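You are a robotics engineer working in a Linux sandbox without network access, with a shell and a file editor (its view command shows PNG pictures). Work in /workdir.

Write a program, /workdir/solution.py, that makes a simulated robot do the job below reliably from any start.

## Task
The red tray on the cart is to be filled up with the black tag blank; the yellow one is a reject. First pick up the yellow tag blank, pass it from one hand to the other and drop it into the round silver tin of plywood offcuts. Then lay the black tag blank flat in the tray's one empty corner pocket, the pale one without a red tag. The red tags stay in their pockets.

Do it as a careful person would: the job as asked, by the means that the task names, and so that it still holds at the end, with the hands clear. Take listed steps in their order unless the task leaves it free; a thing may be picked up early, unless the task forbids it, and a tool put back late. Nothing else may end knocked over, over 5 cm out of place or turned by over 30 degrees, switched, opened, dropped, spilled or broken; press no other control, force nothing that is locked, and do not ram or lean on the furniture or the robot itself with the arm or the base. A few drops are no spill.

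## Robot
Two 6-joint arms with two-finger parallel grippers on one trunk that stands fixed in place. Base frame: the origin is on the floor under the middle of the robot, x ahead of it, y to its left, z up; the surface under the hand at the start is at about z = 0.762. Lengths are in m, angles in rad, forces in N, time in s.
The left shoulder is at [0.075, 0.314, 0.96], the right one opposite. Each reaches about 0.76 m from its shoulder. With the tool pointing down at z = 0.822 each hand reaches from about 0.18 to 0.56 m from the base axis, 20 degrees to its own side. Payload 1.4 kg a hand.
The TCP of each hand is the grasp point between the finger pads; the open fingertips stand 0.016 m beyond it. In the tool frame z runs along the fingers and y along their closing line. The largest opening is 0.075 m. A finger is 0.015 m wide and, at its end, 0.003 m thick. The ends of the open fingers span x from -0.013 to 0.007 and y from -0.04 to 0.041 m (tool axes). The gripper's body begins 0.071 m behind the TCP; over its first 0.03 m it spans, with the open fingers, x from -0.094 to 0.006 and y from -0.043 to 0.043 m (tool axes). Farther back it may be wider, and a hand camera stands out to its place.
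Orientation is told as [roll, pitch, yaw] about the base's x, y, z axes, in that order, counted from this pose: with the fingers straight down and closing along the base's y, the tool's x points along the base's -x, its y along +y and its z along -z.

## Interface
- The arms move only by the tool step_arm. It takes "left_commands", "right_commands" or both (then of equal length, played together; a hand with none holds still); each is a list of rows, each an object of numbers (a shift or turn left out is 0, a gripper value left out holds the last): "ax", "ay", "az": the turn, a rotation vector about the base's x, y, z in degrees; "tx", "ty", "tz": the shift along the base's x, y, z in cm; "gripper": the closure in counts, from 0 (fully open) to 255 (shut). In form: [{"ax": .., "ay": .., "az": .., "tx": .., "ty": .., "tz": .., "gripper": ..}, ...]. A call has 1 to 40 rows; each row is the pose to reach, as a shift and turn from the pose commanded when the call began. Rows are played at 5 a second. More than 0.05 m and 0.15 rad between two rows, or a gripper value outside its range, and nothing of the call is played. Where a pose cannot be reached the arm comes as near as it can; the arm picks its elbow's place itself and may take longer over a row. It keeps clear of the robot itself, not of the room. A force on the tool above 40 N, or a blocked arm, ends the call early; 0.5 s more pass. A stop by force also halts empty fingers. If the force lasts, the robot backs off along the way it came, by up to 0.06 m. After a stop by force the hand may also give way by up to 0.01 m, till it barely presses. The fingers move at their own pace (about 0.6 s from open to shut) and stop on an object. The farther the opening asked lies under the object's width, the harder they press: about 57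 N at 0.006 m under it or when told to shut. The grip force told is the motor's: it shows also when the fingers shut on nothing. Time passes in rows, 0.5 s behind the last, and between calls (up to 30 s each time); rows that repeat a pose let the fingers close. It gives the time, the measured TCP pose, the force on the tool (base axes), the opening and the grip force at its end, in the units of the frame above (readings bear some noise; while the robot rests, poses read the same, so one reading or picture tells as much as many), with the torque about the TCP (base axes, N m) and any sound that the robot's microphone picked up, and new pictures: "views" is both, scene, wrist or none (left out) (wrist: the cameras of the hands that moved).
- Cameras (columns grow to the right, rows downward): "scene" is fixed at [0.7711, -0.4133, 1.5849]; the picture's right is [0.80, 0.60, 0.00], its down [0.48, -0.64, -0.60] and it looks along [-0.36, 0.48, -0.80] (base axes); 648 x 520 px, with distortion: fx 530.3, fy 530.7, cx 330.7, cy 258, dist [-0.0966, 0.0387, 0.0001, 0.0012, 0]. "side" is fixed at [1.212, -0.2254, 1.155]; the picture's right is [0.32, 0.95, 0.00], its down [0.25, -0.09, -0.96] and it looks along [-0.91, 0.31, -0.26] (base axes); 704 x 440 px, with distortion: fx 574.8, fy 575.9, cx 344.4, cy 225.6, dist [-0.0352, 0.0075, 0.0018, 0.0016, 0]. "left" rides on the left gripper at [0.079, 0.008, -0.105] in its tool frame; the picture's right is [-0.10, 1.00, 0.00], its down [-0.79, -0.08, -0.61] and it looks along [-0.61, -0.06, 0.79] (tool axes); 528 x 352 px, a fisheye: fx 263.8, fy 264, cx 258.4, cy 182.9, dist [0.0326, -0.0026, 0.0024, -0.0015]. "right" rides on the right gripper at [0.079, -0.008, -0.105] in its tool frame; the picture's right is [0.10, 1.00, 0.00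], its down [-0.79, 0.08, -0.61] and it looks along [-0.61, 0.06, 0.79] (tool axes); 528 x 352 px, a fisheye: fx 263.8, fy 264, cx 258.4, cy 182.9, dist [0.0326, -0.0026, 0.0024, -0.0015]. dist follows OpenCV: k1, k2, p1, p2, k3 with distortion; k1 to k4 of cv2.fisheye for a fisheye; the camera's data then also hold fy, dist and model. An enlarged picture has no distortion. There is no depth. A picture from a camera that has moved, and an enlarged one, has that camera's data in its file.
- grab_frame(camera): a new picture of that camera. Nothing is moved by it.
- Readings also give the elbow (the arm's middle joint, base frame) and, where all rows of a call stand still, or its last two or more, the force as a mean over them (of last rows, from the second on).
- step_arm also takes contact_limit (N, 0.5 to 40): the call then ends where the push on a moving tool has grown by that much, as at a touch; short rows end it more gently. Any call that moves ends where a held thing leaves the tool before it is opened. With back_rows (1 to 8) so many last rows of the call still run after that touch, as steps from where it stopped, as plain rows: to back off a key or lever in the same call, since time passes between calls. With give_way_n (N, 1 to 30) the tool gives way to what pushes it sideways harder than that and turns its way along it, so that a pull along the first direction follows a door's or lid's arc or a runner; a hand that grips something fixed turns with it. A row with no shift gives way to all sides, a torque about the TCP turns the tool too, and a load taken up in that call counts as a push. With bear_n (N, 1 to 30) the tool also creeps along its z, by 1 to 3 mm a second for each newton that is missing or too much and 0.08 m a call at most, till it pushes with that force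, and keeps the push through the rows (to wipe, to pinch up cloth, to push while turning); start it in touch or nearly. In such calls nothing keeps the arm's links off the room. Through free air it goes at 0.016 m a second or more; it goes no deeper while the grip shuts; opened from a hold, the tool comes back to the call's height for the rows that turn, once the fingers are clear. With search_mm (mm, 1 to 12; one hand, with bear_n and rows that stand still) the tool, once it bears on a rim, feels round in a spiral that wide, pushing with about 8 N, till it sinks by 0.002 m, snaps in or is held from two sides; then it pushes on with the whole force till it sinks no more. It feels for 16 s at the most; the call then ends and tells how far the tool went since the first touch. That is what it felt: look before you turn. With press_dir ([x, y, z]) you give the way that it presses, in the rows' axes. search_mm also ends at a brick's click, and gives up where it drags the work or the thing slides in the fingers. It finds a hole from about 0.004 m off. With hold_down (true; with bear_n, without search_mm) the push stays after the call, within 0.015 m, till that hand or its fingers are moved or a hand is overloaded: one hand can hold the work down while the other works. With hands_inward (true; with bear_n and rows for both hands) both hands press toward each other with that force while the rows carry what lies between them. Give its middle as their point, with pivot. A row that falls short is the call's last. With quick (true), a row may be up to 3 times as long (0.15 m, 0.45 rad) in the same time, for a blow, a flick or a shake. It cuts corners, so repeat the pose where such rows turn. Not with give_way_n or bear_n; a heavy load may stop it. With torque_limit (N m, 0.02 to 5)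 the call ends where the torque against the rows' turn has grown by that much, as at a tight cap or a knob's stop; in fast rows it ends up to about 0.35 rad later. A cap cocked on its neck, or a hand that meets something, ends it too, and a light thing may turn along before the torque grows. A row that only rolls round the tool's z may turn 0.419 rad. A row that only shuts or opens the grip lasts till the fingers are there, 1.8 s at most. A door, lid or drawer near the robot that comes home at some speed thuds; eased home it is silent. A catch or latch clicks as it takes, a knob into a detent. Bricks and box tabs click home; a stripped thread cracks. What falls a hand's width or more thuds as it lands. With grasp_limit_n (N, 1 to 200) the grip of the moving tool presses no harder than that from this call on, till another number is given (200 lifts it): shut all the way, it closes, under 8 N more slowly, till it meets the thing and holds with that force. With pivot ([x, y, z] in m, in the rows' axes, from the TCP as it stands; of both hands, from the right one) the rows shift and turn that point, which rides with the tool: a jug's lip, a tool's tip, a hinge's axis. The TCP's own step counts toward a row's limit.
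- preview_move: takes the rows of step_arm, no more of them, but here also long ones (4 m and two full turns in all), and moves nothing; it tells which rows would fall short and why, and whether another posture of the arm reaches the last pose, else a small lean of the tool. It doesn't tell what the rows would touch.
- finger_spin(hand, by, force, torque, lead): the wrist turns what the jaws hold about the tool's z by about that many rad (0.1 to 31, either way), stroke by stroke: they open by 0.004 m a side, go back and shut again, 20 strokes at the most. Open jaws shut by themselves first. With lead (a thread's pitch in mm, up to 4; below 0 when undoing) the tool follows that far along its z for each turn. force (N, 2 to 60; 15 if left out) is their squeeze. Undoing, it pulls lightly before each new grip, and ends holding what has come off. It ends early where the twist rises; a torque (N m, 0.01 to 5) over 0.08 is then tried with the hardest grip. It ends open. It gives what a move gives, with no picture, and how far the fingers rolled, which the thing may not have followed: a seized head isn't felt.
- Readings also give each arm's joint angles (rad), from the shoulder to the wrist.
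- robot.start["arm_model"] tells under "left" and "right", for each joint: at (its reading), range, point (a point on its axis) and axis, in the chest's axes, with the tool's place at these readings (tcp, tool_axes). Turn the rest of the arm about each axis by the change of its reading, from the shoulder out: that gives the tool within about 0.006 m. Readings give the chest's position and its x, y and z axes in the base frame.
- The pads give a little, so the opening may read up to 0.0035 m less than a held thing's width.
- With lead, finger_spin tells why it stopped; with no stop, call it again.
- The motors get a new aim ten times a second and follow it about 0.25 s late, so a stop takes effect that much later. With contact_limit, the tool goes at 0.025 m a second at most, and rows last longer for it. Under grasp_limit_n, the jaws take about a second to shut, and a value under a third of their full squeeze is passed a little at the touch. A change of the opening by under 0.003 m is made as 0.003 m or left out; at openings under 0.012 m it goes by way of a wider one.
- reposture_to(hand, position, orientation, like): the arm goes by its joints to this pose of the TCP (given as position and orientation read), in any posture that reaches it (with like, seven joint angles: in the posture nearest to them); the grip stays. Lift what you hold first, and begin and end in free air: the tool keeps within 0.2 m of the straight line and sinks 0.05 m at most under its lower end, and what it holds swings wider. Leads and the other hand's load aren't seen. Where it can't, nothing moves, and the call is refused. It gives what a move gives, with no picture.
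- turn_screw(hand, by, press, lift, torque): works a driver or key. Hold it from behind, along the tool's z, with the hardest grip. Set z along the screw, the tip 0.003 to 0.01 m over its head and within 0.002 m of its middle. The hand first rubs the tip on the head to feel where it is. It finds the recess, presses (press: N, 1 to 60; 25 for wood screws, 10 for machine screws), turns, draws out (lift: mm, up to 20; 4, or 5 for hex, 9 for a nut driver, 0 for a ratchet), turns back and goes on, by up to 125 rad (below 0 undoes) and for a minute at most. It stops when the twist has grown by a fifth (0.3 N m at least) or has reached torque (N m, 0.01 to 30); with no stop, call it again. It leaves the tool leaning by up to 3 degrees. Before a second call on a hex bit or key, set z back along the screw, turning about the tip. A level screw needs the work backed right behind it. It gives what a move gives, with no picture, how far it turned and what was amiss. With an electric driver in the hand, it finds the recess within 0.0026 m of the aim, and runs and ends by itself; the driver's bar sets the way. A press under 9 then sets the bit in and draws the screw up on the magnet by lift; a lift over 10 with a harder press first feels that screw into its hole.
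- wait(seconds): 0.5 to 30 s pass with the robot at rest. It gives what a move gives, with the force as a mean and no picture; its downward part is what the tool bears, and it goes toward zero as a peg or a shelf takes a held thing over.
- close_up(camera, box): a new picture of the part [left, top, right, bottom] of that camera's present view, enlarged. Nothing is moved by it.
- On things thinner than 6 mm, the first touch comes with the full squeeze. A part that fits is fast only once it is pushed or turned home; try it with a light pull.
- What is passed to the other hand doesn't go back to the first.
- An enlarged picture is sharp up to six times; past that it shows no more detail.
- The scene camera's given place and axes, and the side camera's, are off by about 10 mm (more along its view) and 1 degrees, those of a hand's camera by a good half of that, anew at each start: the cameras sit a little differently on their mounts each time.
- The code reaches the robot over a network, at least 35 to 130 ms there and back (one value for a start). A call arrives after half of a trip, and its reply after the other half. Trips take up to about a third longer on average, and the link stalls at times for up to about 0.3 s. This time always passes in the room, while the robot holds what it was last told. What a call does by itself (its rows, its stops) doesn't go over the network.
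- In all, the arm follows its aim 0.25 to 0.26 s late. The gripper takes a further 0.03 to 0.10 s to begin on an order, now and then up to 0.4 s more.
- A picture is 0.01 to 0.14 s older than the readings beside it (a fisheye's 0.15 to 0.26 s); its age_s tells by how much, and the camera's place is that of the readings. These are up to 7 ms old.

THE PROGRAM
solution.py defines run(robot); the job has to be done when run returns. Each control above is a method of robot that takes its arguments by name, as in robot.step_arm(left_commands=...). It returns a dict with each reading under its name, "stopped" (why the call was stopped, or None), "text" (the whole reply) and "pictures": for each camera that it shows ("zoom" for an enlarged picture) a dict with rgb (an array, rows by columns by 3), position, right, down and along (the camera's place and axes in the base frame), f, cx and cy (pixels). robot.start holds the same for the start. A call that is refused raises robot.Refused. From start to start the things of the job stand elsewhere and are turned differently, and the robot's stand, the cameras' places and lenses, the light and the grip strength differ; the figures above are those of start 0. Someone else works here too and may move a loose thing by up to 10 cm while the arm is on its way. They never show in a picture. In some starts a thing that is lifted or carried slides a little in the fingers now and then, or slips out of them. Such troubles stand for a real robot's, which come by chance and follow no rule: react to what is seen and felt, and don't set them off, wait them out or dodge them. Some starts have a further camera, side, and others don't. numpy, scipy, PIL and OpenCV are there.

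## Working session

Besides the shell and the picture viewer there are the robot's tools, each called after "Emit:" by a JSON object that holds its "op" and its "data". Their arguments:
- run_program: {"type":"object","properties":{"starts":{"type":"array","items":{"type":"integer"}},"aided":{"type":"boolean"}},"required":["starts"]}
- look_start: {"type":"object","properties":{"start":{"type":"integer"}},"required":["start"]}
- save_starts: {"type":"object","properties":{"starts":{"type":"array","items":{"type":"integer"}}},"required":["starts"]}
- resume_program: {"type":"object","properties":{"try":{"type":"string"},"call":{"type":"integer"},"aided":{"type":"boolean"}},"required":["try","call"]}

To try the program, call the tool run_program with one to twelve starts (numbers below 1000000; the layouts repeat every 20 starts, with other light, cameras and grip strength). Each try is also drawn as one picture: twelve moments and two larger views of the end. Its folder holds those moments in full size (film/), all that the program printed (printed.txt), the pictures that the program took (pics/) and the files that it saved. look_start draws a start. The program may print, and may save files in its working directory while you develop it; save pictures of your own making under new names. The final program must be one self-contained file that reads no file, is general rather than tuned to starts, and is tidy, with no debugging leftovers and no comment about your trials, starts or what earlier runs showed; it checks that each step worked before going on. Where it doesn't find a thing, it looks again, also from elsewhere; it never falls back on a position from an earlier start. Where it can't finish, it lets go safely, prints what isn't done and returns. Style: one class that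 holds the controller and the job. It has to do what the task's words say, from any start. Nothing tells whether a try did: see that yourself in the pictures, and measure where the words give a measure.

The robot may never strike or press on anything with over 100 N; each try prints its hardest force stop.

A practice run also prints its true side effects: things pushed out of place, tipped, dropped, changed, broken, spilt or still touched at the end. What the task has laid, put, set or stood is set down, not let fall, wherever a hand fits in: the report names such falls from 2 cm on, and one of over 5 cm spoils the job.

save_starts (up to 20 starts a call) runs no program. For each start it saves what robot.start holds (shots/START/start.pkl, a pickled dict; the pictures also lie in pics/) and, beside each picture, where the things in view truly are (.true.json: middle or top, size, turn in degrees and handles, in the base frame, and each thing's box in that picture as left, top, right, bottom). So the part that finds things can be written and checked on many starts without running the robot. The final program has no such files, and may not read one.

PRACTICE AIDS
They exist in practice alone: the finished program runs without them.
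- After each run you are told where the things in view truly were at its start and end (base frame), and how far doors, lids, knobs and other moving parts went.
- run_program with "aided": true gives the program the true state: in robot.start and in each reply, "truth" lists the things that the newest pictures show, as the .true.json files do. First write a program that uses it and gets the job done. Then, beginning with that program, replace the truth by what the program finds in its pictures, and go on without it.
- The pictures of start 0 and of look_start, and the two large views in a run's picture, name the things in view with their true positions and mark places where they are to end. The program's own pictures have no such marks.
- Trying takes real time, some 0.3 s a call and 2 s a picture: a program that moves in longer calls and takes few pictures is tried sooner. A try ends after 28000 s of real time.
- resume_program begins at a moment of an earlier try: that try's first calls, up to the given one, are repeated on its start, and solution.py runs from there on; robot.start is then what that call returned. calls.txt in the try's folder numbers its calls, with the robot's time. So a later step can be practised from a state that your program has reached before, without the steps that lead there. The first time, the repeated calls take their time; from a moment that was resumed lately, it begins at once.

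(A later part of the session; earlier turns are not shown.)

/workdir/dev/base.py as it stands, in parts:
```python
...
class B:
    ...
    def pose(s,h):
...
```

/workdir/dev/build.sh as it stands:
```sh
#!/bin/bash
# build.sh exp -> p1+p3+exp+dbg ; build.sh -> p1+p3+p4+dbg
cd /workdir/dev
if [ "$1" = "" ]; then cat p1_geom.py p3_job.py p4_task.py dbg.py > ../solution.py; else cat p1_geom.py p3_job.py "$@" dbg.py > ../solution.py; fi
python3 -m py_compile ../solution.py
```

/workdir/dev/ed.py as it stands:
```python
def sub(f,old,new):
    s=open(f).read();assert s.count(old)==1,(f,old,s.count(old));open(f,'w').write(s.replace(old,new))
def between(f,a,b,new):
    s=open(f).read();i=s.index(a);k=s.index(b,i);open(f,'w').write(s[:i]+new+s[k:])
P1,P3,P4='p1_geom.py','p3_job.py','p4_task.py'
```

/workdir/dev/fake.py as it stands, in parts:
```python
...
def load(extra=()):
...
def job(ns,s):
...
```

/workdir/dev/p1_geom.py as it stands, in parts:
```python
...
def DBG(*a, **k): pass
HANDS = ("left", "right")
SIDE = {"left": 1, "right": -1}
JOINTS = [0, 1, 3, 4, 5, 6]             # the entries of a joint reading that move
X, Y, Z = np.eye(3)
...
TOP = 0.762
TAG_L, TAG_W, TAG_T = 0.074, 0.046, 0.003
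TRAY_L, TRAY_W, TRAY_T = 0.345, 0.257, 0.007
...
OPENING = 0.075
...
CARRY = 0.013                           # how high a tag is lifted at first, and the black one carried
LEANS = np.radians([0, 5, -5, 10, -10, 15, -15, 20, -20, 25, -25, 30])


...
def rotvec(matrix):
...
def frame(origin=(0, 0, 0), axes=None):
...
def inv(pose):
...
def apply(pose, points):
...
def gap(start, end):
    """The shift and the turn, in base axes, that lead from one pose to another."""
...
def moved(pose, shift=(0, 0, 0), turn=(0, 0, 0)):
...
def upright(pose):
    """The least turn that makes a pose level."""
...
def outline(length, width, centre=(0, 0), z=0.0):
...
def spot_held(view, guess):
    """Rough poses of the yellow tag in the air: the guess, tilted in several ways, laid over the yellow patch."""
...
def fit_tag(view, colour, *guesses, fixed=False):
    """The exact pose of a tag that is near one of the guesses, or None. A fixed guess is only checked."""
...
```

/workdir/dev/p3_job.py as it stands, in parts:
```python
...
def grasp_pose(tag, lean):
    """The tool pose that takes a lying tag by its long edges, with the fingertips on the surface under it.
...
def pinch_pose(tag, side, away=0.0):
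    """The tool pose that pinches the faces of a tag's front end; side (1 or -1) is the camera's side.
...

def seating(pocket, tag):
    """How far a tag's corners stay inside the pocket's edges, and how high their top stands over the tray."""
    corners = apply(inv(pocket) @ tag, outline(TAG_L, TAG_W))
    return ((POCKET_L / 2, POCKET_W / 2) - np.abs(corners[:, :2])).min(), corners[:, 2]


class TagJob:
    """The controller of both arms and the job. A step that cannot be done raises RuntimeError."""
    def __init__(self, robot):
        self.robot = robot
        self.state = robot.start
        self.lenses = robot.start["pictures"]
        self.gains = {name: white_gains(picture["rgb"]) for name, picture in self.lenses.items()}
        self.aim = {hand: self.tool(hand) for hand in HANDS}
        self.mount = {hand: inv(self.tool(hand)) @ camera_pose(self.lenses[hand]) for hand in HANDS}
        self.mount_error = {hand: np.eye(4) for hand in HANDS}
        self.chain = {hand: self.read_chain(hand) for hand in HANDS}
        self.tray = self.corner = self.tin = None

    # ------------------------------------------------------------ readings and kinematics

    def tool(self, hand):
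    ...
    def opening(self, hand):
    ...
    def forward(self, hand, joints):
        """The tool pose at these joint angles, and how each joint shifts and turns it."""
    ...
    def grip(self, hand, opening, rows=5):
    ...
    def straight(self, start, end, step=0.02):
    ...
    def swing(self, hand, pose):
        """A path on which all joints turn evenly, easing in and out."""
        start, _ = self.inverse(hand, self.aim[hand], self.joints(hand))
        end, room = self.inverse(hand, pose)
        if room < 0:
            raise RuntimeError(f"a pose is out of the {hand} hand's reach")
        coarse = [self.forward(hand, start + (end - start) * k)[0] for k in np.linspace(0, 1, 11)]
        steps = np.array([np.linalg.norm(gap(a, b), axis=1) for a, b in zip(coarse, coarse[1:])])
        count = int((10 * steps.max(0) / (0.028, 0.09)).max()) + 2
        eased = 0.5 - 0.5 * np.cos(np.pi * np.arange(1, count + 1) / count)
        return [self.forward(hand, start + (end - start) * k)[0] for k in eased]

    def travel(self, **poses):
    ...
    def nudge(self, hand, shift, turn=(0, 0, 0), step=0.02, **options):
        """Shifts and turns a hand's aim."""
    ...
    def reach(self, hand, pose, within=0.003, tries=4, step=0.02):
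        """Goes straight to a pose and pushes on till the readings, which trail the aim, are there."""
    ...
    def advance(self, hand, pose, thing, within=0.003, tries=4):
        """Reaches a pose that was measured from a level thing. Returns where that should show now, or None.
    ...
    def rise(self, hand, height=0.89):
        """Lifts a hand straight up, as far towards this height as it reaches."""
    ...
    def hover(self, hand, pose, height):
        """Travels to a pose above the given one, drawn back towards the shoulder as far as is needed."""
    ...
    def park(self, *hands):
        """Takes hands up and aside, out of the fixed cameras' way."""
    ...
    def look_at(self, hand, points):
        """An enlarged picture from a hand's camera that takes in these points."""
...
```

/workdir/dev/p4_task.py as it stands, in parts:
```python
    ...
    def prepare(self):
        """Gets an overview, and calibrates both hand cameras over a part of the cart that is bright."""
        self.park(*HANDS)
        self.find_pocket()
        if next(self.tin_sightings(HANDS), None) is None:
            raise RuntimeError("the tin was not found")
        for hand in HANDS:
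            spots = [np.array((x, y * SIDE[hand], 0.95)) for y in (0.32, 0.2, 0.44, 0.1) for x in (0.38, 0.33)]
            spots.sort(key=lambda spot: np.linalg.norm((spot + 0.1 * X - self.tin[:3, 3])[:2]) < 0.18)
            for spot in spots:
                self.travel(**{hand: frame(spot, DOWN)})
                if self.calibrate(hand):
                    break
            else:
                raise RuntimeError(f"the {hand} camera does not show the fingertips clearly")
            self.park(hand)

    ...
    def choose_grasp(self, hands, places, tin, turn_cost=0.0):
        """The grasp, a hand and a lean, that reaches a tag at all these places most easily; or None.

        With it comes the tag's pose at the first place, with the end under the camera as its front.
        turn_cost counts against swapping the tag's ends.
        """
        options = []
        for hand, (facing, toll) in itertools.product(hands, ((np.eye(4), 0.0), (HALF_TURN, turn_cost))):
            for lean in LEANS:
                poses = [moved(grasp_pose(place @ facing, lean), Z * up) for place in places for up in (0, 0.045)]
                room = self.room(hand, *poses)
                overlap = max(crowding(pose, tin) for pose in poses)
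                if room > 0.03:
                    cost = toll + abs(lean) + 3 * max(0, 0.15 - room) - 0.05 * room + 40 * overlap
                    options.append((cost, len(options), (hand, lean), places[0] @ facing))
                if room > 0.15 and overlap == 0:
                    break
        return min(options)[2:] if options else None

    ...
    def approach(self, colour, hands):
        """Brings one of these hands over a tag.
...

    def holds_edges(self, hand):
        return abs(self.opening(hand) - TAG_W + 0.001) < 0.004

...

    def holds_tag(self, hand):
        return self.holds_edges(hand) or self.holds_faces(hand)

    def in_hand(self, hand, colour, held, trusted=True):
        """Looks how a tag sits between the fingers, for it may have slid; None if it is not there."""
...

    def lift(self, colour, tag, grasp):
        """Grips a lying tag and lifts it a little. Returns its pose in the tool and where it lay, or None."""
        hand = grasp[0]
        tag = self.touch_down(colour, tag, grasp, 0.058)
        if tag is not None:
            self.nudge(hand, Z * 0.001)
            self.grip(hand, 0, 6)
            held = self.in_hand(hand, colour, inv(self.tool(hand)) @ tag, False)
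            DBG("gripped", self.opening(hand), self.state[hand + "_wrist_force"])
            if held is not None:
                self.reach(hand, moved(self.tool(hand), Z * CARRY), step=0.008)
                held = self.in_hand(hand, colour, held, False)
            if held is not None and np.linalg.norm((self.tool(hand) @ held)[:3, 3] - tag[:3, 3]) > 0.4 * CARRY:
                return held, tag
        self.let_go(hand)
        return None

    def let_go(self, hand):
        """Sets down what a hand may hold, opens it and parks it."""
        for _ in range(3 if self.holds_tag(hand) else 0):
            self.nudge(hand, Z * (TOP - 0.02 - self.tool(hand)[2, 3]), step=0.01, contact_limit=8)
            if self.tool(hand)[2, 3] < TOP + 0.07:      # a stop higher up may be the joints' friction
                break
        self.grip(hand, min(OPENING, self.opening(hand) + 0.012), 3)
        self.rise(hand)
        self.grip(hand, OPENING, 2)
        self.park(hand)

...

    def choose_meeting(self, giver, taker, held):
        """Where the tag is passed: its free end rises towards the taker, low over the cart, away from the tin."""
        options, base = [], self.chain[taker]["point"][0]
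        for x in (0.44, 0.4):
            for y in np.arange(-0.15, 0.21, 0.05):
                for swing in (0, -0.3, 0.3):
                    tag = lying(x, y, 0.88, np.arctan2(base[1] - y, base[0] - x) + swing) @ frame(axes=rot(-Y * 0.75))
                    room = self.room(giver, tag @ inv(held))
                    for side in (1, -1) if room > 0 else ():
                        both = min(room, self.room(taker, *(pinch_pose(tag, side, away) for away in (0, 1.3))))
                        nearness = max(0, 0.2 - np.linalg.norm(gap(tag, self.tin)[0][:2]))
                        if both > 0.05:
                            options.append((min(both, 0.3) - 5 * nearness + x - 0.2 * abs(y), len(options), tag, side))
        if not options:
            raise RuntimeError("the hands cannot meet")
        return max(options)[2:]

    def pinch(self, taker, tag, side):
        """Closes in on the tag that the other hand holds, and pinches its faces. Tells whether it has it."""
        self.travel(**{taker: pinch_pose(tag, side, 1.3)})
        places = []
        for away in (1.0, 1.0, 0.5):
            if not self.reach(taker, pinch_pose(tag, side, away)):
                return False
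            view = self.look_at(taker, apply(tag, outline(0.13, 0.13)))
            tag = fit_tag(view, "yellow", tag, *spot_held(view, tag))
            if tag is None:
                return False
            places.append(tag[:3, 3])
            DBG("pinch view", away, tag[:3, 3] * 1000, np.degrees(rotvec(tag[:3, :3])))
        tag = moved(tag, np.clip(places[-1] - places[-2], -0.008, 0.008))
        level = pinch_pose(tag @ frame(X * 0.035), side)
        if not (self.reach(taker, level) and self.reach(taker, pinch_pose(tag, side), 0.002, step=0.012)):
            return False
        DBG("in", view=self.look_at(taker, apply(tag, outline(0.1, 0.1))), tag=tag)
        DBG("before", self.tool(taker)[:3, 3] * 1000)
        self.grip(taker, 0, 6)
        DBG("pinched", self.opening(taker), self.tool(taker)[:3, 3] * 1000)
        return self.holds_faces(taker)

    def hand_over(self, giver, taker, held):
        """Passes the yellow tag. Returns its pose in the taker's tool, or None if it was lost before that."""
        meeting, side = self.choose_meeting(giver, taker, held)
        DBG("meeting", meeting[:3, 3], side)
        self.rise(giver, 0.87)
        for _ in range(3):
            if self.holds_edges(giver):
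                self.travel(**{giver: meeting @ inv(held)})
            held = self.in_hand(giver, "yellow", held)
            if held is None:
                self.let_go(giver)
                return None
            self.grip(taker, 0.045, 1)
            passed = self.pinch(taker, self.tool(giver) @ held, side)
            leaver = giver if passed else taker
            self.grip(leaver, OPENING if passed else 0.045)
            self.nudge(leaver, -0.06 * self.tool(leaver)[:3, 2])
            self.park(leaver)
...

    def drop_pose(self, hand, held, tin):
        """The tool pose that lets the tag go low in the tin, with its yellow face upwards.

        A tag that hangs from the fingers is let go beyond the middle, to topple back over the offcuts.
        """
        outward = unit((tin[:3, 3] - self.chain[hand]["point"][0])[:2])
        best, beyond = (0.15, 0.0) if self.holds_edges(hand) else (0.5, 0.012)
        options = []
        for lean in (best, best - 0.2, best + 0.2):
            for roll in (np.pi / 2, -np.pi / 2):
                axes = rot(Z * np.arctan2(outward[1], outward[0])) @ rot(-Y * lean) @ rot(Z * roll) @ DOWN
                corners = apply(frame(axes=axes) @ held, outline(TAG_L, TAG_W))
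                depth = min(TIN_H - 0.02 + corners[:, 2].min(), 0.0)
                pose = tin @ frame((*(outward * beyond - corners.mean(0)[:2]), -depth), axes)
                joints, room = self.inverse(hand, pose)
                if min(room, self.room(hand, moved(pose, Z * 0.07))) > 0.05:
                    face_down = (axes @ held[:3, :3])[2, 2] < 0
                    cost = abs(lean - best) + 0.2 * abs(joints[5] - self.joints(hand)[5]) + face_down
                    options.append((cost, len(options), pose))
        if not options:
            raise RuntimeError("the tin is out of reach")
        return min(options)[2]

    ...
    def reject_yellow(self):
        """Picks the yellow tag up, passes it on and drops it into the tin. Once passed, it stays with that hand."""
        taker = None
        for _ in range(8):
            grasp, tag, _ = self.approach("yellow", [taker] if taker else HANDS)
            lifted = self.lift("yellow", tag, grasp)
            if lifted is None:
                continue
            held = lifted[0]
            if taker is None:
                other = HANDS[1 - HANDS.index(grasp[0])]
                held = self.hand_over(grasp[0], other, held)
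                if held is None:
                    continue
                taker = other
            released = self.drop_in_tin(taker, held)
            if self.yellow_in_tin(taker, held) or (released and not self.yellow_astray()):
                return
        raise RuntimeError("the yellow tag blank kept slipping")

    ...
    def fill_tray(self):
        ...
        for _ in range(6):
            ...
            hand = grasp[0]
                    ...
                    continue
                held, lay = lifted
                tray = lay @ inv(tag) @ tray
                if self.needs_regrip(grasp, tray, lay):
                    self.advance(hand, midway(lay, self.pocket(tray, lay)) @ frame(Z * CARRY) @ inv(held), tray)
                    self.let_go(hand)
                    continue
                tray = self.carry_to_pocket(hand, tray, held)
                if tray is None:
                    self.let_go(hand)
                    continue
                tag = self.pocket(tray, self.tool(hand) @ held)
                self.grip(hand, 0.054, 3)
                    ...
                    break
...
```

```bash
cd /workdir/dev && cp p1_geom.py p1_v2.bak && cp p3_job.py p3_v2.bak && cp p4_task.py p4_v2.bak && python3 - <<'E'
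from ed import *
sub(P1,'''SIDE = {"left": 1, "right": -1}
''','''OTHER = {"left": "right", "right": "left"}
SIDE = {"left": 1, "right": -1}
''')
sub(P1,'''LEANS = np.radians([0, 5, -5, 10, -10, 15, -15, 20, -20, 25, -25, 30])
''','''LEANS = np.radians([0, 5, -5, 10, -10, 15, -15, 20, -20, 25, -25, 30, 35, 40])
''')
sub(P3,'''        self.tray = self.corner = self.tin = None
''','''        self.tray = self.corner = self.tin = None
        self.taken = {}                 # for each hand, the pose in which it last gripped a tag
''')
sub(P3,'''        return [self.forward(hand, start + (end - start) * k)[0] for k in eased]
''','''        path = [self.forward(hand, start + (end - start) * k)[0] for k in eased]
        return self.straight(self.aim[hand], coarse[0])[:-1] + path
''')
sub(P4,'''            for lean in LEANS:
''','''            for lean in LEANS if len(places) == 1 else LEANS[:-2]:      # steep leans are too coarse to lay a tag
''')
between(P4,'''    def holds_edges(self, hand):''','''    def holds_tag(self, hand):''','''    def squeezes(self, hand, least, most):
        return least < self.opening(hand) < most and self.state[hand + "_finger_force"] > 5

    def holds_edges(self, hand):
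        return self.squeezes(hand, TAG_W - 0.005, TAG_W + 0.003)

    def holds_faces(self, hand):
        return self.squeezes(hand, 0.001, 2 * TAG_T)

''')
sub(P4,'''            self.nudge(hand, Z * 0.001)
            self.grip(hand, 0, 6)
''','''            self.nudge(hand, Z * 0.001)
            self.take(hand)
''')
sub(P4,'''    def lift(self, colour, tag, grasp):''','''    def take(self, hand):
        self.taken[hand] = self.tool(hand)
        self.grip(hand, 0, 6)

    def lift(self, colour, tag, grasp):''')
between(P4,'''    def let_go(self, hand):''','''        self.grip(hand, min(OPENING, self.opening(hand) + 0.012), 3)''','''    def let_go(self, hand):
        """Sets down what a hand may hold, opens it and parks it. From high up, it first goes back where it took it."""
        if self.holds_tag(hand) and self.tool(hand)[2, 3] > TOP + 0.08:
            self.hover(hand, self.taken[hand], 0.06)
        for _ in range(3 if self.holds_tag(hand) else 0):
            self.nudge(hand, Z * (TOP - 0.02 - self.tool(hand)[2, 3]), step=0.01, contact_limit=8)
            DBG("set down", self.tool(hand)[:3, 3] * 1000, self.state[hand + "_wrist_force"])
            if self.tool(hand)[2, 3] < TOP + 0.04:      # a stop higher up may be the joints' friction
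                break
''')
sub(P4,'''    def choose_meeting(self, giver, taker, held):''','''    def bring_nearer(self, hand, held, lay):
        """Sets the tag down at the nearest spot beside the tray from which the hand can take it upright."""
        options = []
        for shift in itertools.product(np.arange(-0.18, 0.01, 0.02), np.arange(-0.12, 0.13, 0.03), [0]):
            spot = moved(lay, shift)
            clearance = (np.abs((inv(self.tray) @ spot)[:2, 3]) - (TRAY_L / 2, TRAY_W / 2)).max()
            risk = max(0, 0.08 - clearance) + max(0, self.tray[0, 3] - TRAY_W / 2 - spot[0, 3])
            room = self.room(hand, moved(grasp_pose(spot, 0), Z * 0.045), spot @ inv(held))
            options.append((np.linalg.norm(shift) + 5 * risk + max(0, 0.15 - room), shift))
        DBG("nearer", lay[:3, 3] * 1000, np.array(min(options)[1]) * 1000, min(options)[0])
        self.reach(hand, moved(self.tool(hand), Z * CARRY))
        self.advance(hand, moved(lay, min(options)[1] + Z * 2 * CARRY) @ inv(held), lay)
        self.let_go(hand)

    def choose_meeting(self, giver, taker, held):''')
between(P4,'''    def pinch(self, taker, tag, side):''','''    def drop_pose(self, hand, held, tin):''','''    def pinch(self, taker, tag, side):
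        """Closes in on the tag that the other hand holds, and pinches its faces. Tells whether it has it."""
        giver, places = self.tool(OTHER[taker]), []

        def gets_to(pose, **options):
            """Fails also where the hands touch, which shows as the giver being pushed aside."""
            ok = self.reach(taker, pose, **options)
            DBG("gets to", gap(self.tool(taker), pose)[0] * 1000, gap(giver, self.tool(OTHER[taker]))[0] * 1000)
            return ok and np.linalg.norm(gap(giver, self.tool(OTHER[taker]))[0]) < 0.008

        self.travel(**{taker: pinch_pose(tag, side, 1.3)})
        for away in (1.0, 1.0, 0.5):
            if not gets_to(pinch_pose(tag, side, away)):
                return False
            view = self.look_at(taker, apply(tag, outline(0.13, 0.13)))
            tag = fit_tag(view, "yellow", tag, *spot_held(view, tag))
            if tag is None:
                return False
            places.append(tag[:3, 3])
            DBG("pinch view", away, tag[:3, 3] * 1000, np.degrees(rotvec(tag[:3, :3])))
        tag = moved(tag, np.clip(places[-1] - places[-2], -0.008, 0.008))
        level = pinch_pose(tag @ frame(X * 0.035), side)
        if not (gets_to(level) and gets_to(pinch_pose(tag, side), within=0.002, step=0.012)):
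            return False
        DBG("in", view=self.look_at(taker, apply(tag, outline(0.1, 0.1))), tag=tag)
        DBG("before", self.tool(taker)[:3, 3] * 1000)
        self.take(taker)
        DBG("pinched", self.opening(taker), self.tool(taker)[:3, 3] * 1000)
        return self.holds_faces(taker)

    def hand_over(self, giver, held):
        """Passes the yellow tag. Returns its pose in the taker's tool, or None if it lies on the cart again."""
        taker = OTHER[giver]
        meeting, side = self.choose_meeting(giver, taker, held)
        DBG("meeting", meeting[:3, 3], side)
        self.rise(giver, 0.87)
        for _ in range(2):
            if self.holds_edges(giver):
                self.travel(**{giver: meeting @ inv(held)})
            held = self.in_hand(giver, "yellow", held)
            if held is None or in_the_way(held):
                break
            self.grip(taker, 0.045, 1)
            passed = self.pinch(taker, self.tool(giver) @ held, side)
            leaver = giver if passed else taker
            self.grip(leaver, OPENING if passed else 0.045)
            self.nudge(leaver, -0.06 * self.tool(leaver)[:3, 2])
            self.park(leaver)
            self.grip(leaver, OPENING, 1)
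            if passed:
                return inv(pinch_pose(np.eye(4), side))
        self.let_go(giver)
        return None

''')
sub(P3,'''def seating(pocket, tag):''','''def in_the_way(held):
    """Whether a hand leans so far over the tag it holds that its camera is in the other hand's way."""
    return held[2, 0] < -0.3


def seating(pocket, tag):''')
sub(P4,'''            held = lifted[0]
            if taker is None:
                other = HANDS[1 - HANDS.index(grasp[0])]
                held = self.hand_over(grasp[0], other, held)
                if held is None:
                    continue
                taker = other
''','''            held, lay = lifted
            DBG("held lean", np.degrees(np.arcsin(-held[2, 0])))
            if taker is None and in_the_way(held):
                self.bring_nearer(grasp[0], held, lay)
                continue
            if taker is None:
                held = self.hand_over(grasp[0], held)
                if held is None:
                    continue
                taker = OTHER[grasp[0]]
''')
sub(P4,'''        raise RuntimeError("the yellow tag blank kept slipping")''','''        raise RuntimeError("the yellow tag blank could not be picked up, passed on and kept hold of")''')
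sub(P4,'''            for hand in HANDS:
                with contextlib''','''            for hand in sorted(HANDS, key=self.holds_tag):
                with contextlib''')
E
python3 - <<'E'
import sys;sys.path.insert(0,'/workdir/dev')
import fake,numpy as np,time
ns=fake.load()
for k in ('grasp_pose','inv','moved','lying','Z','in_the_way'): globals()[k]=ns[k]
for l in (0,15,17,20,-20): 
    h=inv(grasp_pose(np.eye(4),np.radians(l)));print(l,h[2,0],in_the_way(h))
for s in (0,7,13,17,19):
    j,T=fake.job(ns,s)
    for a in range(0,360,45):
        tag=moved(j.yellow,0.1*np.array([np.cos(np.radians(a)),np.sin(np.radians(a)),0]))
        c=j.choose_grasp(('left','right'),[tag],j.tin)
        if c is None: print(s,a,None);continue
        (hand,lean),lay=c
        if lean<0.3: continue
        held=inv(grasp_pose(lay,lean));out={}
        j.reach=lambda *a,**k:True
        j.advance=lambda hand,pose,thing:out.update(p=pose@held)
        j.let_go=lambda h:None
        t=time.time();j.bring_nearer(hand,held,lay);t=time.time()-t
        new=moved(out['p'],-Z*0.026);c2=j.choose_grasp(('left','right'),[new],j.tin)
        print(s,a,hand,round(np.degrees(lean)),lay[:2,3].round(3),'->',new[:2,3].round(3),'lean',round(np.degrees(c2[0][1])),'tray',j.tray[:2,3],'t',round(t,1))
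E
```

```text
0 0.0 False
15 -0.25881904510252074 False
17 -0.29237170472273677 False
20 -0.3420201433256687 True
-20 0.3420201433256687 False
0 0 left 30 [0.638 0.376] -> [0.638 0.406] lean 30 tray [0.52 0.14] t 1.6
0 45 left 25 [0.609 0.447] -> [0.609 0.447] lean 25 tray [0.52 0.14] t 1.5
0 315 left 20 [0.609 0.305] -> [0.609 0.395] lean 25 tray [0.52 0.14] t 1.1
7 0 left 25 [0.585 0.493] -> [0.585 0.493] lean 25 tray [0.52  0.139] t 1.2
7 45 left 25 [0.556 0.564] -> [0.556 0.564] lean 25 tray [0.52  0.139] t 1.3
13 0 left 35 [0.602 0.6  ] -> [0.602 0.6  ] lean 35 tray [0.52  0.249] t 1.5
13 45 left 40 [0.573 0.671] -> [0.573 0.671] lean 40 tray [0.52  0.249] t 1.9
13 90 left 30 [0.502 0.7  ] -> [0.502 0.7  ] lean 30 tray [0.52  0.249] t 1.7
13 315 left 20 [0.573 0.529] -> [0.573 0.529] lean 20 tray [0.52  0.249] t 1.1
17 0 left 40 [0.628 0.517] -> [0.628 0.547] lean 40 tray [0.57  0.284] t 1.2
17 45 left 40 [0.599 0.588] -> [0.599 0.588] lean 40 tray [0.57  0.284] t 1.5
17 90 left 25 [0.528 0.617] -> [0.528 0.617] lean 25 tray [0.57  0.284] t 1.5
17 315 left 25 [0.599 0.446] -> [0.599 0.536] lean 35 tray [0.57  0.284] t 1.5
19 0 left 30 [0.65  0.246] -> [0.65  0.246] lean 30 tray [ 0.62  -0.015] t 1.8
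19 45 left 25 [0.621 0.317] -> [0.621 0.317] lean 25 tray [ 0.62  -0.015] t 1.7
19 315 left 25 [0.621 0.175] -> [0.621 0.235] lean 25 tray [ 0.62  -0.015] t 1.7
```

```bash
cd /workdir/dev && python3 - <<'E'
import fake,numpy as np,time
np.set_printoptions(precision=2,suppress=True,linewidth=200)
ns=fake.load()
for k in ('grasp_pose','inv','moved','lying','Z','in_the_way'): globals()[k]=ns[k]
j,T=fake.job(ns,0)
tag=moved(j.yellow,(0.1,0,0))
(hand,lean),lay=j.choose_grasp(('left','right'),[tag],j.tin)
held=inv(grasp_pose(lay,lean))@lay
print(held)
for dx in np.arange(0,-0.2,-0.02):
    spot=moved(lay,(dx,0,0))
    print(round(dx,2),j.room(hand,moved(grasp_pose(spot,0),Z*.045)),j.room(hand,spot@inv(held)))
E
```

```text
[[ 0.87 -0.   -0.5   0.01]
 [-0.   -1.    0.    0.  ]
 [-0.5  -0.   -0.87  0.02]
 [ 0.    0.    0.    1.  ]]
0.0 -1.0 0.3183041654316548
-0.02 -1.0 0.4340130002746027
-0.04 -1.0 0.5232856974618088
-0.06 -1.0 0.5990520601449694
-0.08 -1.0 0.6662691054586979
-0.1 0.13645255903913744 0.727458494060179
-0.12 0.3040471198717434 0.7841045687437224
-0.14 0.40437321682116223 0.8371631529425407
-0.16 0.48210342071089674 0.8872853679141309
-0.18 0.5469856056377922 0.9349346215805716
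```

```bash
cd /workdir/dev && cat > t27.py <<'E'
import fake,numpy as np,time
ns=fake.load()
for k in ('grasp_pose','inv','moved','lying','Z','in_the_way'): globals()[k]=ns[k]
for s in (0,7,13,17,19):
    j,T=fake.job(ns,s)
    for a in range(0,360,45):
        tag=moved(j.yellow,0.1*np.array([np.cos(np.radians(a)),np.sin(np.radians(a)),0]))
        c=j.choose_grasp(('left','right'),[tag],j.tin)
        if c is None: print(s,a,None);continue
        (hand,lean),lay=c
        if lean<0.3: continue
        held=inv(grasp_pose(lay,lean))@lay;out={}
        j.reach=lambda *a,**k:True
        j.advance=lambda hand,pose,thing:out.update(p=pose@held)
        j.let_go=lambda h:None
        t=time.time();j.bring_nearer(hand,held,lay);t=time.time()-t
        new=moved(out['p'],-Z*0.026);c2=j.choose_grasp(('left','right'),[new],j.tin)
        print(s,a,hand,round(np.degrees(lean)),lay[:2,3].round(3),'->',new[:2,3].round(3),'lean',round(np.degrees(c2[0][1])),'tray',j.tray[:2,3],'t',round(t,1))
E
python3 t27.py
```

```text
0 0 left 30 [0.638 0.376] -> [0.518 0.406] lean 0 tray [0.52 0.14] t 0.7
0 45 left 25 [0.609 0.447] -> [0.529 0.417] lean 0 tray [0.52 0.14] t 0.7
0 315 left 20 [0.609 0.305] -> [0.529 0.395] lean 0 tray [0.52 0.14] t 0.6
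7 0 left 25 [0.585 0.493] -> [0.505 0.493] lean 0 tray [0.52  0.139] t 0.7
7 45 left 25 [0.556 0.564] -> [0.476 0.564] lean 0 tray [0.52  0.139] t 0.5
13 0 left 35 [0.602 0.6  ] -> [0.482 0.51 ] lean 0 tray [0.52  0.249] t 0.8
13 45 left 40 [0.573 0.671] -> [0.433 0.581] lean 0 tray [0.52  0.249] t 1.0
13 90 left 30 [0.502 0.7  ] -> [0.422 0.61 ] lean 0 tray [0.52  0.249] t 0.7
13 315 left 20 [0.573 0.529] -> [0.473 0.529] lean 0 tray [0.52  0.249] t 0.5
17 0 left 40 [0.628 0.517] -> [0.468 0.547] lean 0 tray [0.57  0.284] t 0.9
17 45 left 40 [0.599 0.588] -> [0.459 0.558] lean 0 tray [0.57  0.284] t 1.0
17 90 left 25 [0.528 0.617] -> [0.468 0.557] lean 0 tray [0.57  0.284] t 0.8
17 315 left 25 [0.599 0.446] -> [0.479 0.536] lean 0 tray [0.57  0.284] t 0.7
19 0 left 30 [0.65  0.246] -> [0.53  0.246] lean 0 tray [ 0.62  -0.015] t 0.6
19 45 left 25 [0.621 0.317] -> [0.541 0.317] lean 0 tray [ 0.62  -0.015] t 0.7
19 315 left 25 [0.621 0.175] -> [0.541 0.265] lean 0 tray [ 0.62  -0.015] t 1.1
```

```bash
cd /workdir/dev && cat > inject2.py <<'E'


# ---- fault injection 2 (dev only): the robot itself first puts the yellow tag far out
import os
_S = int(os.getcwd().split('start')[-1])
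_F = {613: ('far', (.071, .071), 40), 617: ('far', (.1, 0), 40), 600: ('far', (.1, 0), 30), 619: ('far', (.1, 0), 30),
      607: ('far', (.071, .071), 25), 633: ('far', (.1, 0), 35), 637: ('far', (.071, .071), 40), 621: ('pinch',), 622: ('raise',)}.get(_S, (None,))
_n = {'p': 0}
_rej, _pinch, _drop = TagJob.reject_yellow, TagJob.pinch, TagJob.drop_in_tin
def _r(self):
    global LEANS
    if _F[0] == 'far':
        keep, LEANS = LEANS, np.radians([_F[2]])
        for _ in range(3):
            grasp, tag, _t = self.approach("yellow", ["left"])
            lifted = self.lift("yellow", tag, grasp)
            if lifted: break
        held, lay = lifted
        self.reach("left", moved(self.tool("left"), Z * CARRY))
        self.advance("left", moved(lay, (*_F[1], 2 * CARRY)) @ inv(held), lay)
        self.let_go("left")
        LEANS = keep
        DBG('INJECT put far')
    return _rej(self)
def _p(self, taker, tag, side):
    _n['p'] += 1
    if _F[0] == 'pinch' and _n['p'] <= 2:
        DBG('INJECT pinch fails'); self.travel(**{taker: pinch_pose(tag, side, 1.3)}); return False
    return _pinch(self, taker, tag, side)
def _d(self, hand, held):
    if _F[0] == 'raise':
        self.rise(hand, 0.96); self.park(hand); raise RuntimeError('INJECT tin not found')
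    return _drop(self, hand, held)
TagJob.reject_yellow, TagJob.pinch, TagJob.drop_in_tin = _r, _p, _d
TagJob.fill_tray = lambda self: None
E
./build.sh p4_task.py inject2.py && echo ok
```

```text
ok
```

Emit:
{"op": "run_program", "data": {"starts": [600,607,613,617,619,633,621,622]}}

```text
start 600: the program ran to its end; ended at 205 s after 153 calls; force stops 0; side effects: none; picture: runs/030_start600/film.png
truly, at the start (base frame, m): yellow tag blank middle [0.538, 0.376, 0.764], turned 152.0 degrees; offcut tin middle [0.573, -0.13, 0.797], turned -122.0 degrees; black tag blank middle [0.45, 0.14, 0.771], turned -90.0 degrees; red tray corner pocket top [0.426, 0.016, 0.766], turned -90.0 degrees; plywood offcut middle [0.555, -0.159, 0.769], turned -32.0 degrees; plywood offcut middle [0.54, -0.122, 0.769], turned -104.0 degrees; plywood offcut middle [0.571, -0.096, 0.769], turned -176.0 degrees; plywood offcut middle [0.604, -0.117, 0.769], turned 112.0 degrees; red tag blank middle [0.482, 0.016, 0.768], turned -90.0 degrees; stop box plug middle [0.284, -0.135, 0.592], turned -90.0 degrees; red tag blank middle [0.559, 0.016, 0.768], turned -90.0 degrees; red tag blank middle [0.427, 0.264, 0.768], turned -90.0 degrees; red tag blank middle [0.613, 0.016, 0.768], turned -90.0 degrees; white plastic block middle [0.76, -0.145, 0.769], turned -82.0 degrees; red tag blank middle [0.427, 0.099, 0.768], turned -90.0 degrees; red tag blank middle [0.481, 0.099, 0.768], turned -90.0 degrees
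truly, at the end (base frame, m): yellow tag blank middle [0.581, -0.122, 0.774], turned -157.0 degrees; offcut tin middle [0.573, -0.13, 0.797], turned -122.0 degrees; black tag blank middle [0.45, 0.14, 0.771], turned -90.0 degrees; red tray corner pocket top [0.426, 0.016, 0.766], turned -90.0 degrees; red tag blank middle [0.427, 0.264, 0.768], turned -90.0 degrees; red tag blank middle [0.481, 0.264, 0.768], turned -90.0 degrees
[205|97] yellow area 1.343
Done: the yellow tag blank is in the tin, and the black one lies in the tray's corner pocket.

start 607: the program ran to its end; ended at 305 s after 241 calls; force stops 1, the hardest at 40 N; side effects: none; picture: runs/030_start607/film.png
truly, at the start (base frame, m): yellow tag blank middle [0.485, 0.493, 0.764], turned 158.0 degrees; offcut tin middle [0.466, -0.268, 0.797], turned -6.0 degrees; black tag blank middle [0.45, 0.139, 0.771], turned -90.0 degrees; red tray corner pocket top [0.426, 0.015, 0.766], turned -90.0 degrees; plywood offcut middle [0.441, -0.245, 0.769], turned -132.0 degrees; plywood offcut middle [0.473, -0.301, 0.769], turned 12.0 degrees; plywood offcut middle [0.48, -0.237, 0.769], turned 156.0 degrees; plywood offcut middle [0.5, -0.271, 0.769], turned 84.0 degrees; red tag blank middle [0.482, 0.015, 0.768], turned -90.0 degrees; red tag blank middle [0.559, 0.015, 0.768], turned -90.0 degrees; stop box plug middle [0.284, -0.085, 0.592], turned -90.0 degrees; red tag blank middle [0.427, 0.263, 0.768], turned -90.0 degrees; red tag blank middle [0.613, 0.015, 0.768], turned -90.0 degrees; red tag blank middle [0.427, 0.098, 0.768], turned -90.0 degrees; red tag blank middle [0.481, 0.098, 0.768], turned -90.0 degrees; red tag blank middle [0.481, 0.263, 0.768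], turned -90.0 degrees
truly, at the end (base frame, m): yellow tag blank middle [0.475, -0.265, 0.774], turned -172.0 degrees; offcut tin middle [0.466, -0.268, 0.797], turned -6.0 degrees; black tag blank middle [0.45, 0.139, 0.771], turned -90.0 degrees; red tray corner pocket top [0.426, 0.015, 0.766], turned -90.0 degrees; red tag blank middle [0.427, 0.263, 0.768], turned -90.0 degrees; plywood offcut middle [0.437, -0.285, 0.769], turned -60.0 degrees; plywood offcut middle [0.473, -0.301, 0.769], turned 12.0 degrees; plywood offcut middle [0.441, -0.245, 0.769], turned -132.0 degrees; red tag blank middle [0.481, 0.263, 0.768], turned -90.0 degrees
[305|160] yellow area 1.324
Done: the yellow tag blank is in the tin, and the black one lies in the tray's corner pocket.

start 613: the program ran to its end; ended at 146 s after 90 calls; force stops 0; side effects: yellow blank on the floor; picture: runs/030_start613/film.png
truly, at the start (base frame, m): yellow tag blank middle [0.502, 0.6, 0.764], turned 15.0 degrees; offcut tin middle [0.404, -0.079, 0.797], turned -2.0 degrees; black tag blank middle [0.45, 0.249, 0.771], turned -90.0 degrees; red tray corner pocket top [0.426, 0.125, 0.766], turned -90.0 degrees; plywood offcut middle [0.413, -0.112, 0.769], turned 16.0 degrees; plywood offcut middle [0.376, -0.098, 0.769], turned -56.0 degrees; plywood offcut middle [0.416, -0.047, 0.769], turned 160.0 degrees; red tag blank middle [0.427, 0.373, 0.768], turned -90.0 degrees; stop box plug middle [0.284, -0.035, 0.592], turned -90.0 degrees; red tag blank middle [0.481, 0.373, 0.768], turned -90.0 degrees; red tag blank middle [0.426, 0.29, 0.768], turned -90.0 degrees
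truly, at the end (base frame, m): yellow tag blank middle [0.415, 0.669, 0.002], turned -160.0 degrees; offcut tin middle [0.404, -0.079, 0.797], turned -2.0 degrees; black tag blank middle [0.45, 0.249, 0.771], turned -90.0 degrees; red tray corner pocket top [0.426, 0.125, 0.766], turned -90.0 degrees; red tag blank middle [0.427, 0.373, 0.768], turned -90.0 degrees; red tag blank middle [0.481, 0.373, 0.768], turned -90.0 degrees; red tag blank middle [0.426, 0.29, 0.768], turned -90.0 degrees; red tag blank middle [0.482, 0.29, 0.768], turned -90.0 degrees

Not done: the yellow tag blank is not in the tin and the black tag blank is not in its pocket (the yellow tag blank was not found within reach).

start 617: the program ran to its end; ended at 216 s after 169 calls; force stops 0; side effects: none; picture: runs/030_start617/film.png
truly, at the start (base frame, m): yellow tag blank middle [0.528, 0.517, 0.764], turned -115.0 degrees; offcut tin middle [0.427, -0.136, 0.797], turned 159.0 degrees; black tag blank middle [0.5, 0.284, 0.771], turned -90.0 degrees; red tray corner pocket top [0.476, 0.16, 0.766], turned -90.0 degrees; plywood offcut middle [0.406, -0.163, 0.769], turned -39.0 degrees; plywood offcut middle [0.446, -0.164, 0.769], turned 33.0 degrees; plywood offcut middle [0.395, -0.124, 0.769], turned -111.0 degrees; plywood offcut middle [0.46, -0.127, 0.769], turned 105.0 degrees; plywood offcut middle [0.429, -0.102, 0.769], turned 177.0 degrees; red tag blank middle [0.477, 0.408, 0.768], turned -90.0 degrees; stop box plug middle [0.334, -0.035, 0.592], turned -90.0 degrees; red tag blank middle [0.476, 0.325, 0.768], turned -90.0 degrees; red tag blank middle [0.531, 0.408, 0.768], turned -90.0 degrees
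truly, at the end (base frame, m): yellow tag blank middle [0.436, -0.126, 0.774], turned -153.0 degrees; offcut tin middle [0.427, -0.136, 0.797], turned 159.0 degrees; black tag blank middle [0.5, 0.284, 0.771], turned -90.0 degrees; red tray corner pocket top [0.476, 0.16, 0.766], turned -90.0 degrees; red tag blank middle [0.477, 0.408, 0.768], turned -90.0 degrees; red tag blank middle [0.476, 0.325, 0.768], turned -90.0 degrees; red tag blank middle [0.531, 0.408, 0.768], turned -90.0 degrees
[216|108] yellow area 1.308
Done: the yellow tag blank is in the tin, and the black one lies in the tray's corner pocket.

start 619: the program ran to its end; ended at 206 s after 160 calls; force stops 0; side effects: none; picture: runs/030_start619/film.png
truly, at the start (base frame, m): yellow tag blank middle [0.55, 0.246, 0.764], turned 139.0 degrees; offcut tin middle [0.484, -0.294, 0.797], turned 86.0 degrees; black tag blank middle [0.55, -0.015, 0.771], turned -90.0 degrees; red tray corner pocket top [0.526, -0.139, 0.766], turned -90.0 degrees; plywood offcut middle [0.452, -0.281, 0.769], turned -112.0 degrees; plywood offcut middle [0.486, -0.26, 0.769], turned 176.0 degrees; plywood offcut middle [0.462, -0.32, 0.769], turned -40.0 degrees; plywood offcut middle [0.517, -0.286, 0.769], turned 104.0 degrees; red tag blank middle [0.526, -0.056, 0.768], turned -90.0 degrees; plywood offcut middle [0.502, -0.323, 0.769], turned 32.0 degrees; red tag blank middle [0.581, -0.139, 0.768], turned -90.0 degrees; red tag blank middle [0.527, 0.026, 0.768], turned -90.0 degrees; red tag blank middle [0.581, -0.056, 0.768], turned -90.0 degrees; red tag blank middle [0.582, 0.026, 0.768], turned -90.0 degrees; red tag blank middle [0.527, 0.109, 0.768], turned -90.0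 degrees; red tray middle [0.62, -0.015, 0.765], turned -90.0 degrees
truly, at the end (base frame, m): yellow tag blank middle [0.494, -0.287, 0.774], turned -178.0 degrees; offcut tin middle [0.484, -0.294, 0.797], turned 86.0 degrees; black tag blank middle [0.55, -0.015, 0.771], turned -90.0 degrees; red tray corner pocket top [0.526, -0.139, 0.766], turned -90.0 degrees; plywood offcut middle [0.462, -0.32, 0.769], turned -40.0 degrees; plywood offcut middle [0.452, -0.281, 0.769], turned -112.0 degrees; plywood offcut middle [0.502, -0.323, 0.769], turned 32.0 degrees
[206|98] yellow area 1.365
Done: the yellow tag blank is in the tin, and the black one lies in the tray's corner pocket.

start 633: the program ran to its end; ended at 275 s after 219 calls; force stops 1, the hardest at 40 N; side effects: none; picture: runs/030_start633/film.png
truly, at the start (base frame, m): yellow tag blank middle [0.502, 0.6, 0.764], turned 15.0 degrees; offcut tin middle [0.404, -0.079, 0.797], turned -2.0 degrees; black tag blank middle [0.45, 0.249, 0.771], turned -90.0 degrees; red tray corner pocket top [0.426, 0.125, 0.766], turned -90.0 degrees; plywood offcut middle [0.413, -0.112, 0.769], turned 16.0 degrees; plywood offcut middle [0.376, -0.098, 0.769], turned -56.0 degrees; plywood offcut middle [0.438, -0.08, 0.769], turned 88.0 degrees; plywood offcut middle [0.377, -0.058, 0.769], turned -128.0 degrees; plywood offcut middle [0.416, -0.047, 0.769], turned 160.0 degrees; red tag blank middle [0.427, 0.373, 0.768], turned -90.0 degrees; stop box plug middle [0.284, -0.035, 0.592], turned -90.0 degrees; red tag blank middle [0.481, 0.373, 0.768], turned -90.0 degrees; red tag blank middle [0.426, 0.29, 0.768], turned -90.0 degrees
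truly, at the end (base frame, m): yellow tag blank middle [0.412, -0.073, 0.774], turned 31.0 degrees; offcut tin middle [0.404, -0.079, 0.797], turned -2.0 degrees; black tag blank middle [0.45, 0.249, 0.771], turned -90.0 degrees; red tray corner pocket top [0.426, 0.125, 0.766], turned -90.0 degrees; red tag blank middle [0.427, 0.373, 0.768], turned -90.0 degrees; red tag blank middle [0.481, 0.373, 0.768], turned -90.0 degrees; red tag blank middle [0.426, 0.29, 0.768], turned -90.0 degrees; red tag blank middle [0.482, 0.29, 0.768], turned -90.0 degrees
[275|129] yellow area 1.517
Done: the yellow tag blank is in the tin, and the black one lies in the tray's corner pocket.

start 621: the program ran to its end; ended at 202 s after 143 calls; force stops 0; side effects: none; picture: runs/030_start621/film.png
truly, at the start (base frame, m): yellow tag blank middle [0.404, 0.485, 0.764], turned -100.0 degrees; offcut tin middle [0.42, -0.254, 0.797], turned -10.0 degrees; black tag blank middle [0.365, 0.1, 0.771], turned -90.0 degrees; red tray corner pocket top [0.341, -0.024, 0.766], turned -90.0 degrees; plywood offcut middle [0.425, -0.288, 0.769], turned 8.0 degrees; plywood offcut middle [0.389, -0.269, 0.769], turned -64.0 degrees; plywood offcut middle [0.453, -0.26, 0.769], turned 80.0 degrees; plywood offcut middle [0.396, -0.23, 0.769], turned -136.0 degrees; plywood offcut middle [0.436, -0.224, 0.769], turned 152.0 degrees; red tag blank middle [0.397, -0.024, 0.768], turned -90.0 degrees; red tag blank middle [0.474, -0.024, 0.768], turned -90.0 degrees; red tag blank middle [0.528, -0.024, 0.768], turned -90.0 degrees; red tag blank middle [0.396, 0.059, 0.768], turned -90.0 degrees; red tag blank middle [0.342, 0.224, 0.768], turned -90.0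 degrees; red tag blank middle [0.342, 0.059, 0.768], turned -90.0 degrees; red tag blank middle [0.473, 0.059, 0.768], turned -90.0 degrees
truly, at the end (base frame, m): yellow tag blank middle [0.432, -0.249, 0.774], turned -171.0 degrees; offcut tin middle [0.42, -0.254, 0.797], turned -10.0 degrees; black tag blank middle [0.365, 0.1, 0.771], turned -90.0 degrees; red tray corner pocket top [0.341, -0.024, 0.766], turned -90.0 degrees; red tag blank middle [0.342, 0.224, 0.768], turned -90.0 degrees; plywood offcut middle [0.389, -0.269, 0.769], turned -64.0 degrees; plywood offcut middle [0.425, -0.288, 0.769], turned 8.0 degrees; red tag blank middle [0.396, 0.224, 0.768], turned -90.0 degrees; plywood offcut middle [0.396, -0.23, 0.769], turned -136.0 degrees; plywood offcut middle [0.454, -0.26, 0.769], turned 80.0 degrees
[202|91] yellow area 1.212
Done: the yellow tag blank is in the tin, and the black one lies in the tray's corner pocket.

start 622: the program ran to its end; ended at 136 s after 77 calls; force stops 0; side effects: black blank was dragged, not carried; picture: runs/030_start622/film.png
truly, at the start (base frame, m): yellow tag blank middle [0.279, 0.326, 0.764], turned 104.0 degrees; offcut tin middle [0.454, -0.374, 0.797], turned 9.0 degrees; black tag blank middle [0.4, -0.026, 0.771], turned -90.0 degrees; red tray corner pocket top [0.376, -0.15, 0.766], turned -90.0 degrees; red tag blank middle [0.377, 0.098, 0.768], turned -90.0 degrees; red tag blank middle [0.377, 0.015, 0.768], turned -90.0 degrees; red tag blank middle [0.376, -0.067, 0.768], turned -90.0 degrees; red tag blank middle [0.431, -0.15, 0.768], turned -90.0 degrees; red tag blank middle [0.431, -0.067, 0.768], turned -90.0 degrees; red tag blank middle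 [0.432, 0.098, 0.768], turned -90.0 degrees; red tag blank middle [0.432, 0.015, 0.768], turned -90.0 degrees; red tag blank middle [0.508, -0.15, 0.768], turned -90.0 degrees; red tray middle [0.47, -0.026, 0.765], turned -90.0 degrees; red tag blank middle [0.508, -0.067, 0.768], turned -90.0 degrees; red tag blank middle [0.509, 0.098, 0.768], turned -90.0 degrees; red tag blank middle [0.509, 0.015, 0.768], turned -90.0 degrees
truly, at the end (base frame, m): yellow tag blank middle [0.436, -0.019, 0.774], turned -129.0 degrees; offcut tin middle [0.454, -0.374, 0.797], turned 9.0 degrees; black tag blank middle [0.431, -0.003, 0.771], turned -88.0 degrees; red tray corner pocket top [0.376, -0.15, 0.766], turned -90.0 degrees
left_elbow: [0.068, 
[123|50] set down [428.2 -48.6 800.3] [1.6, 1.4, -3.0]
```

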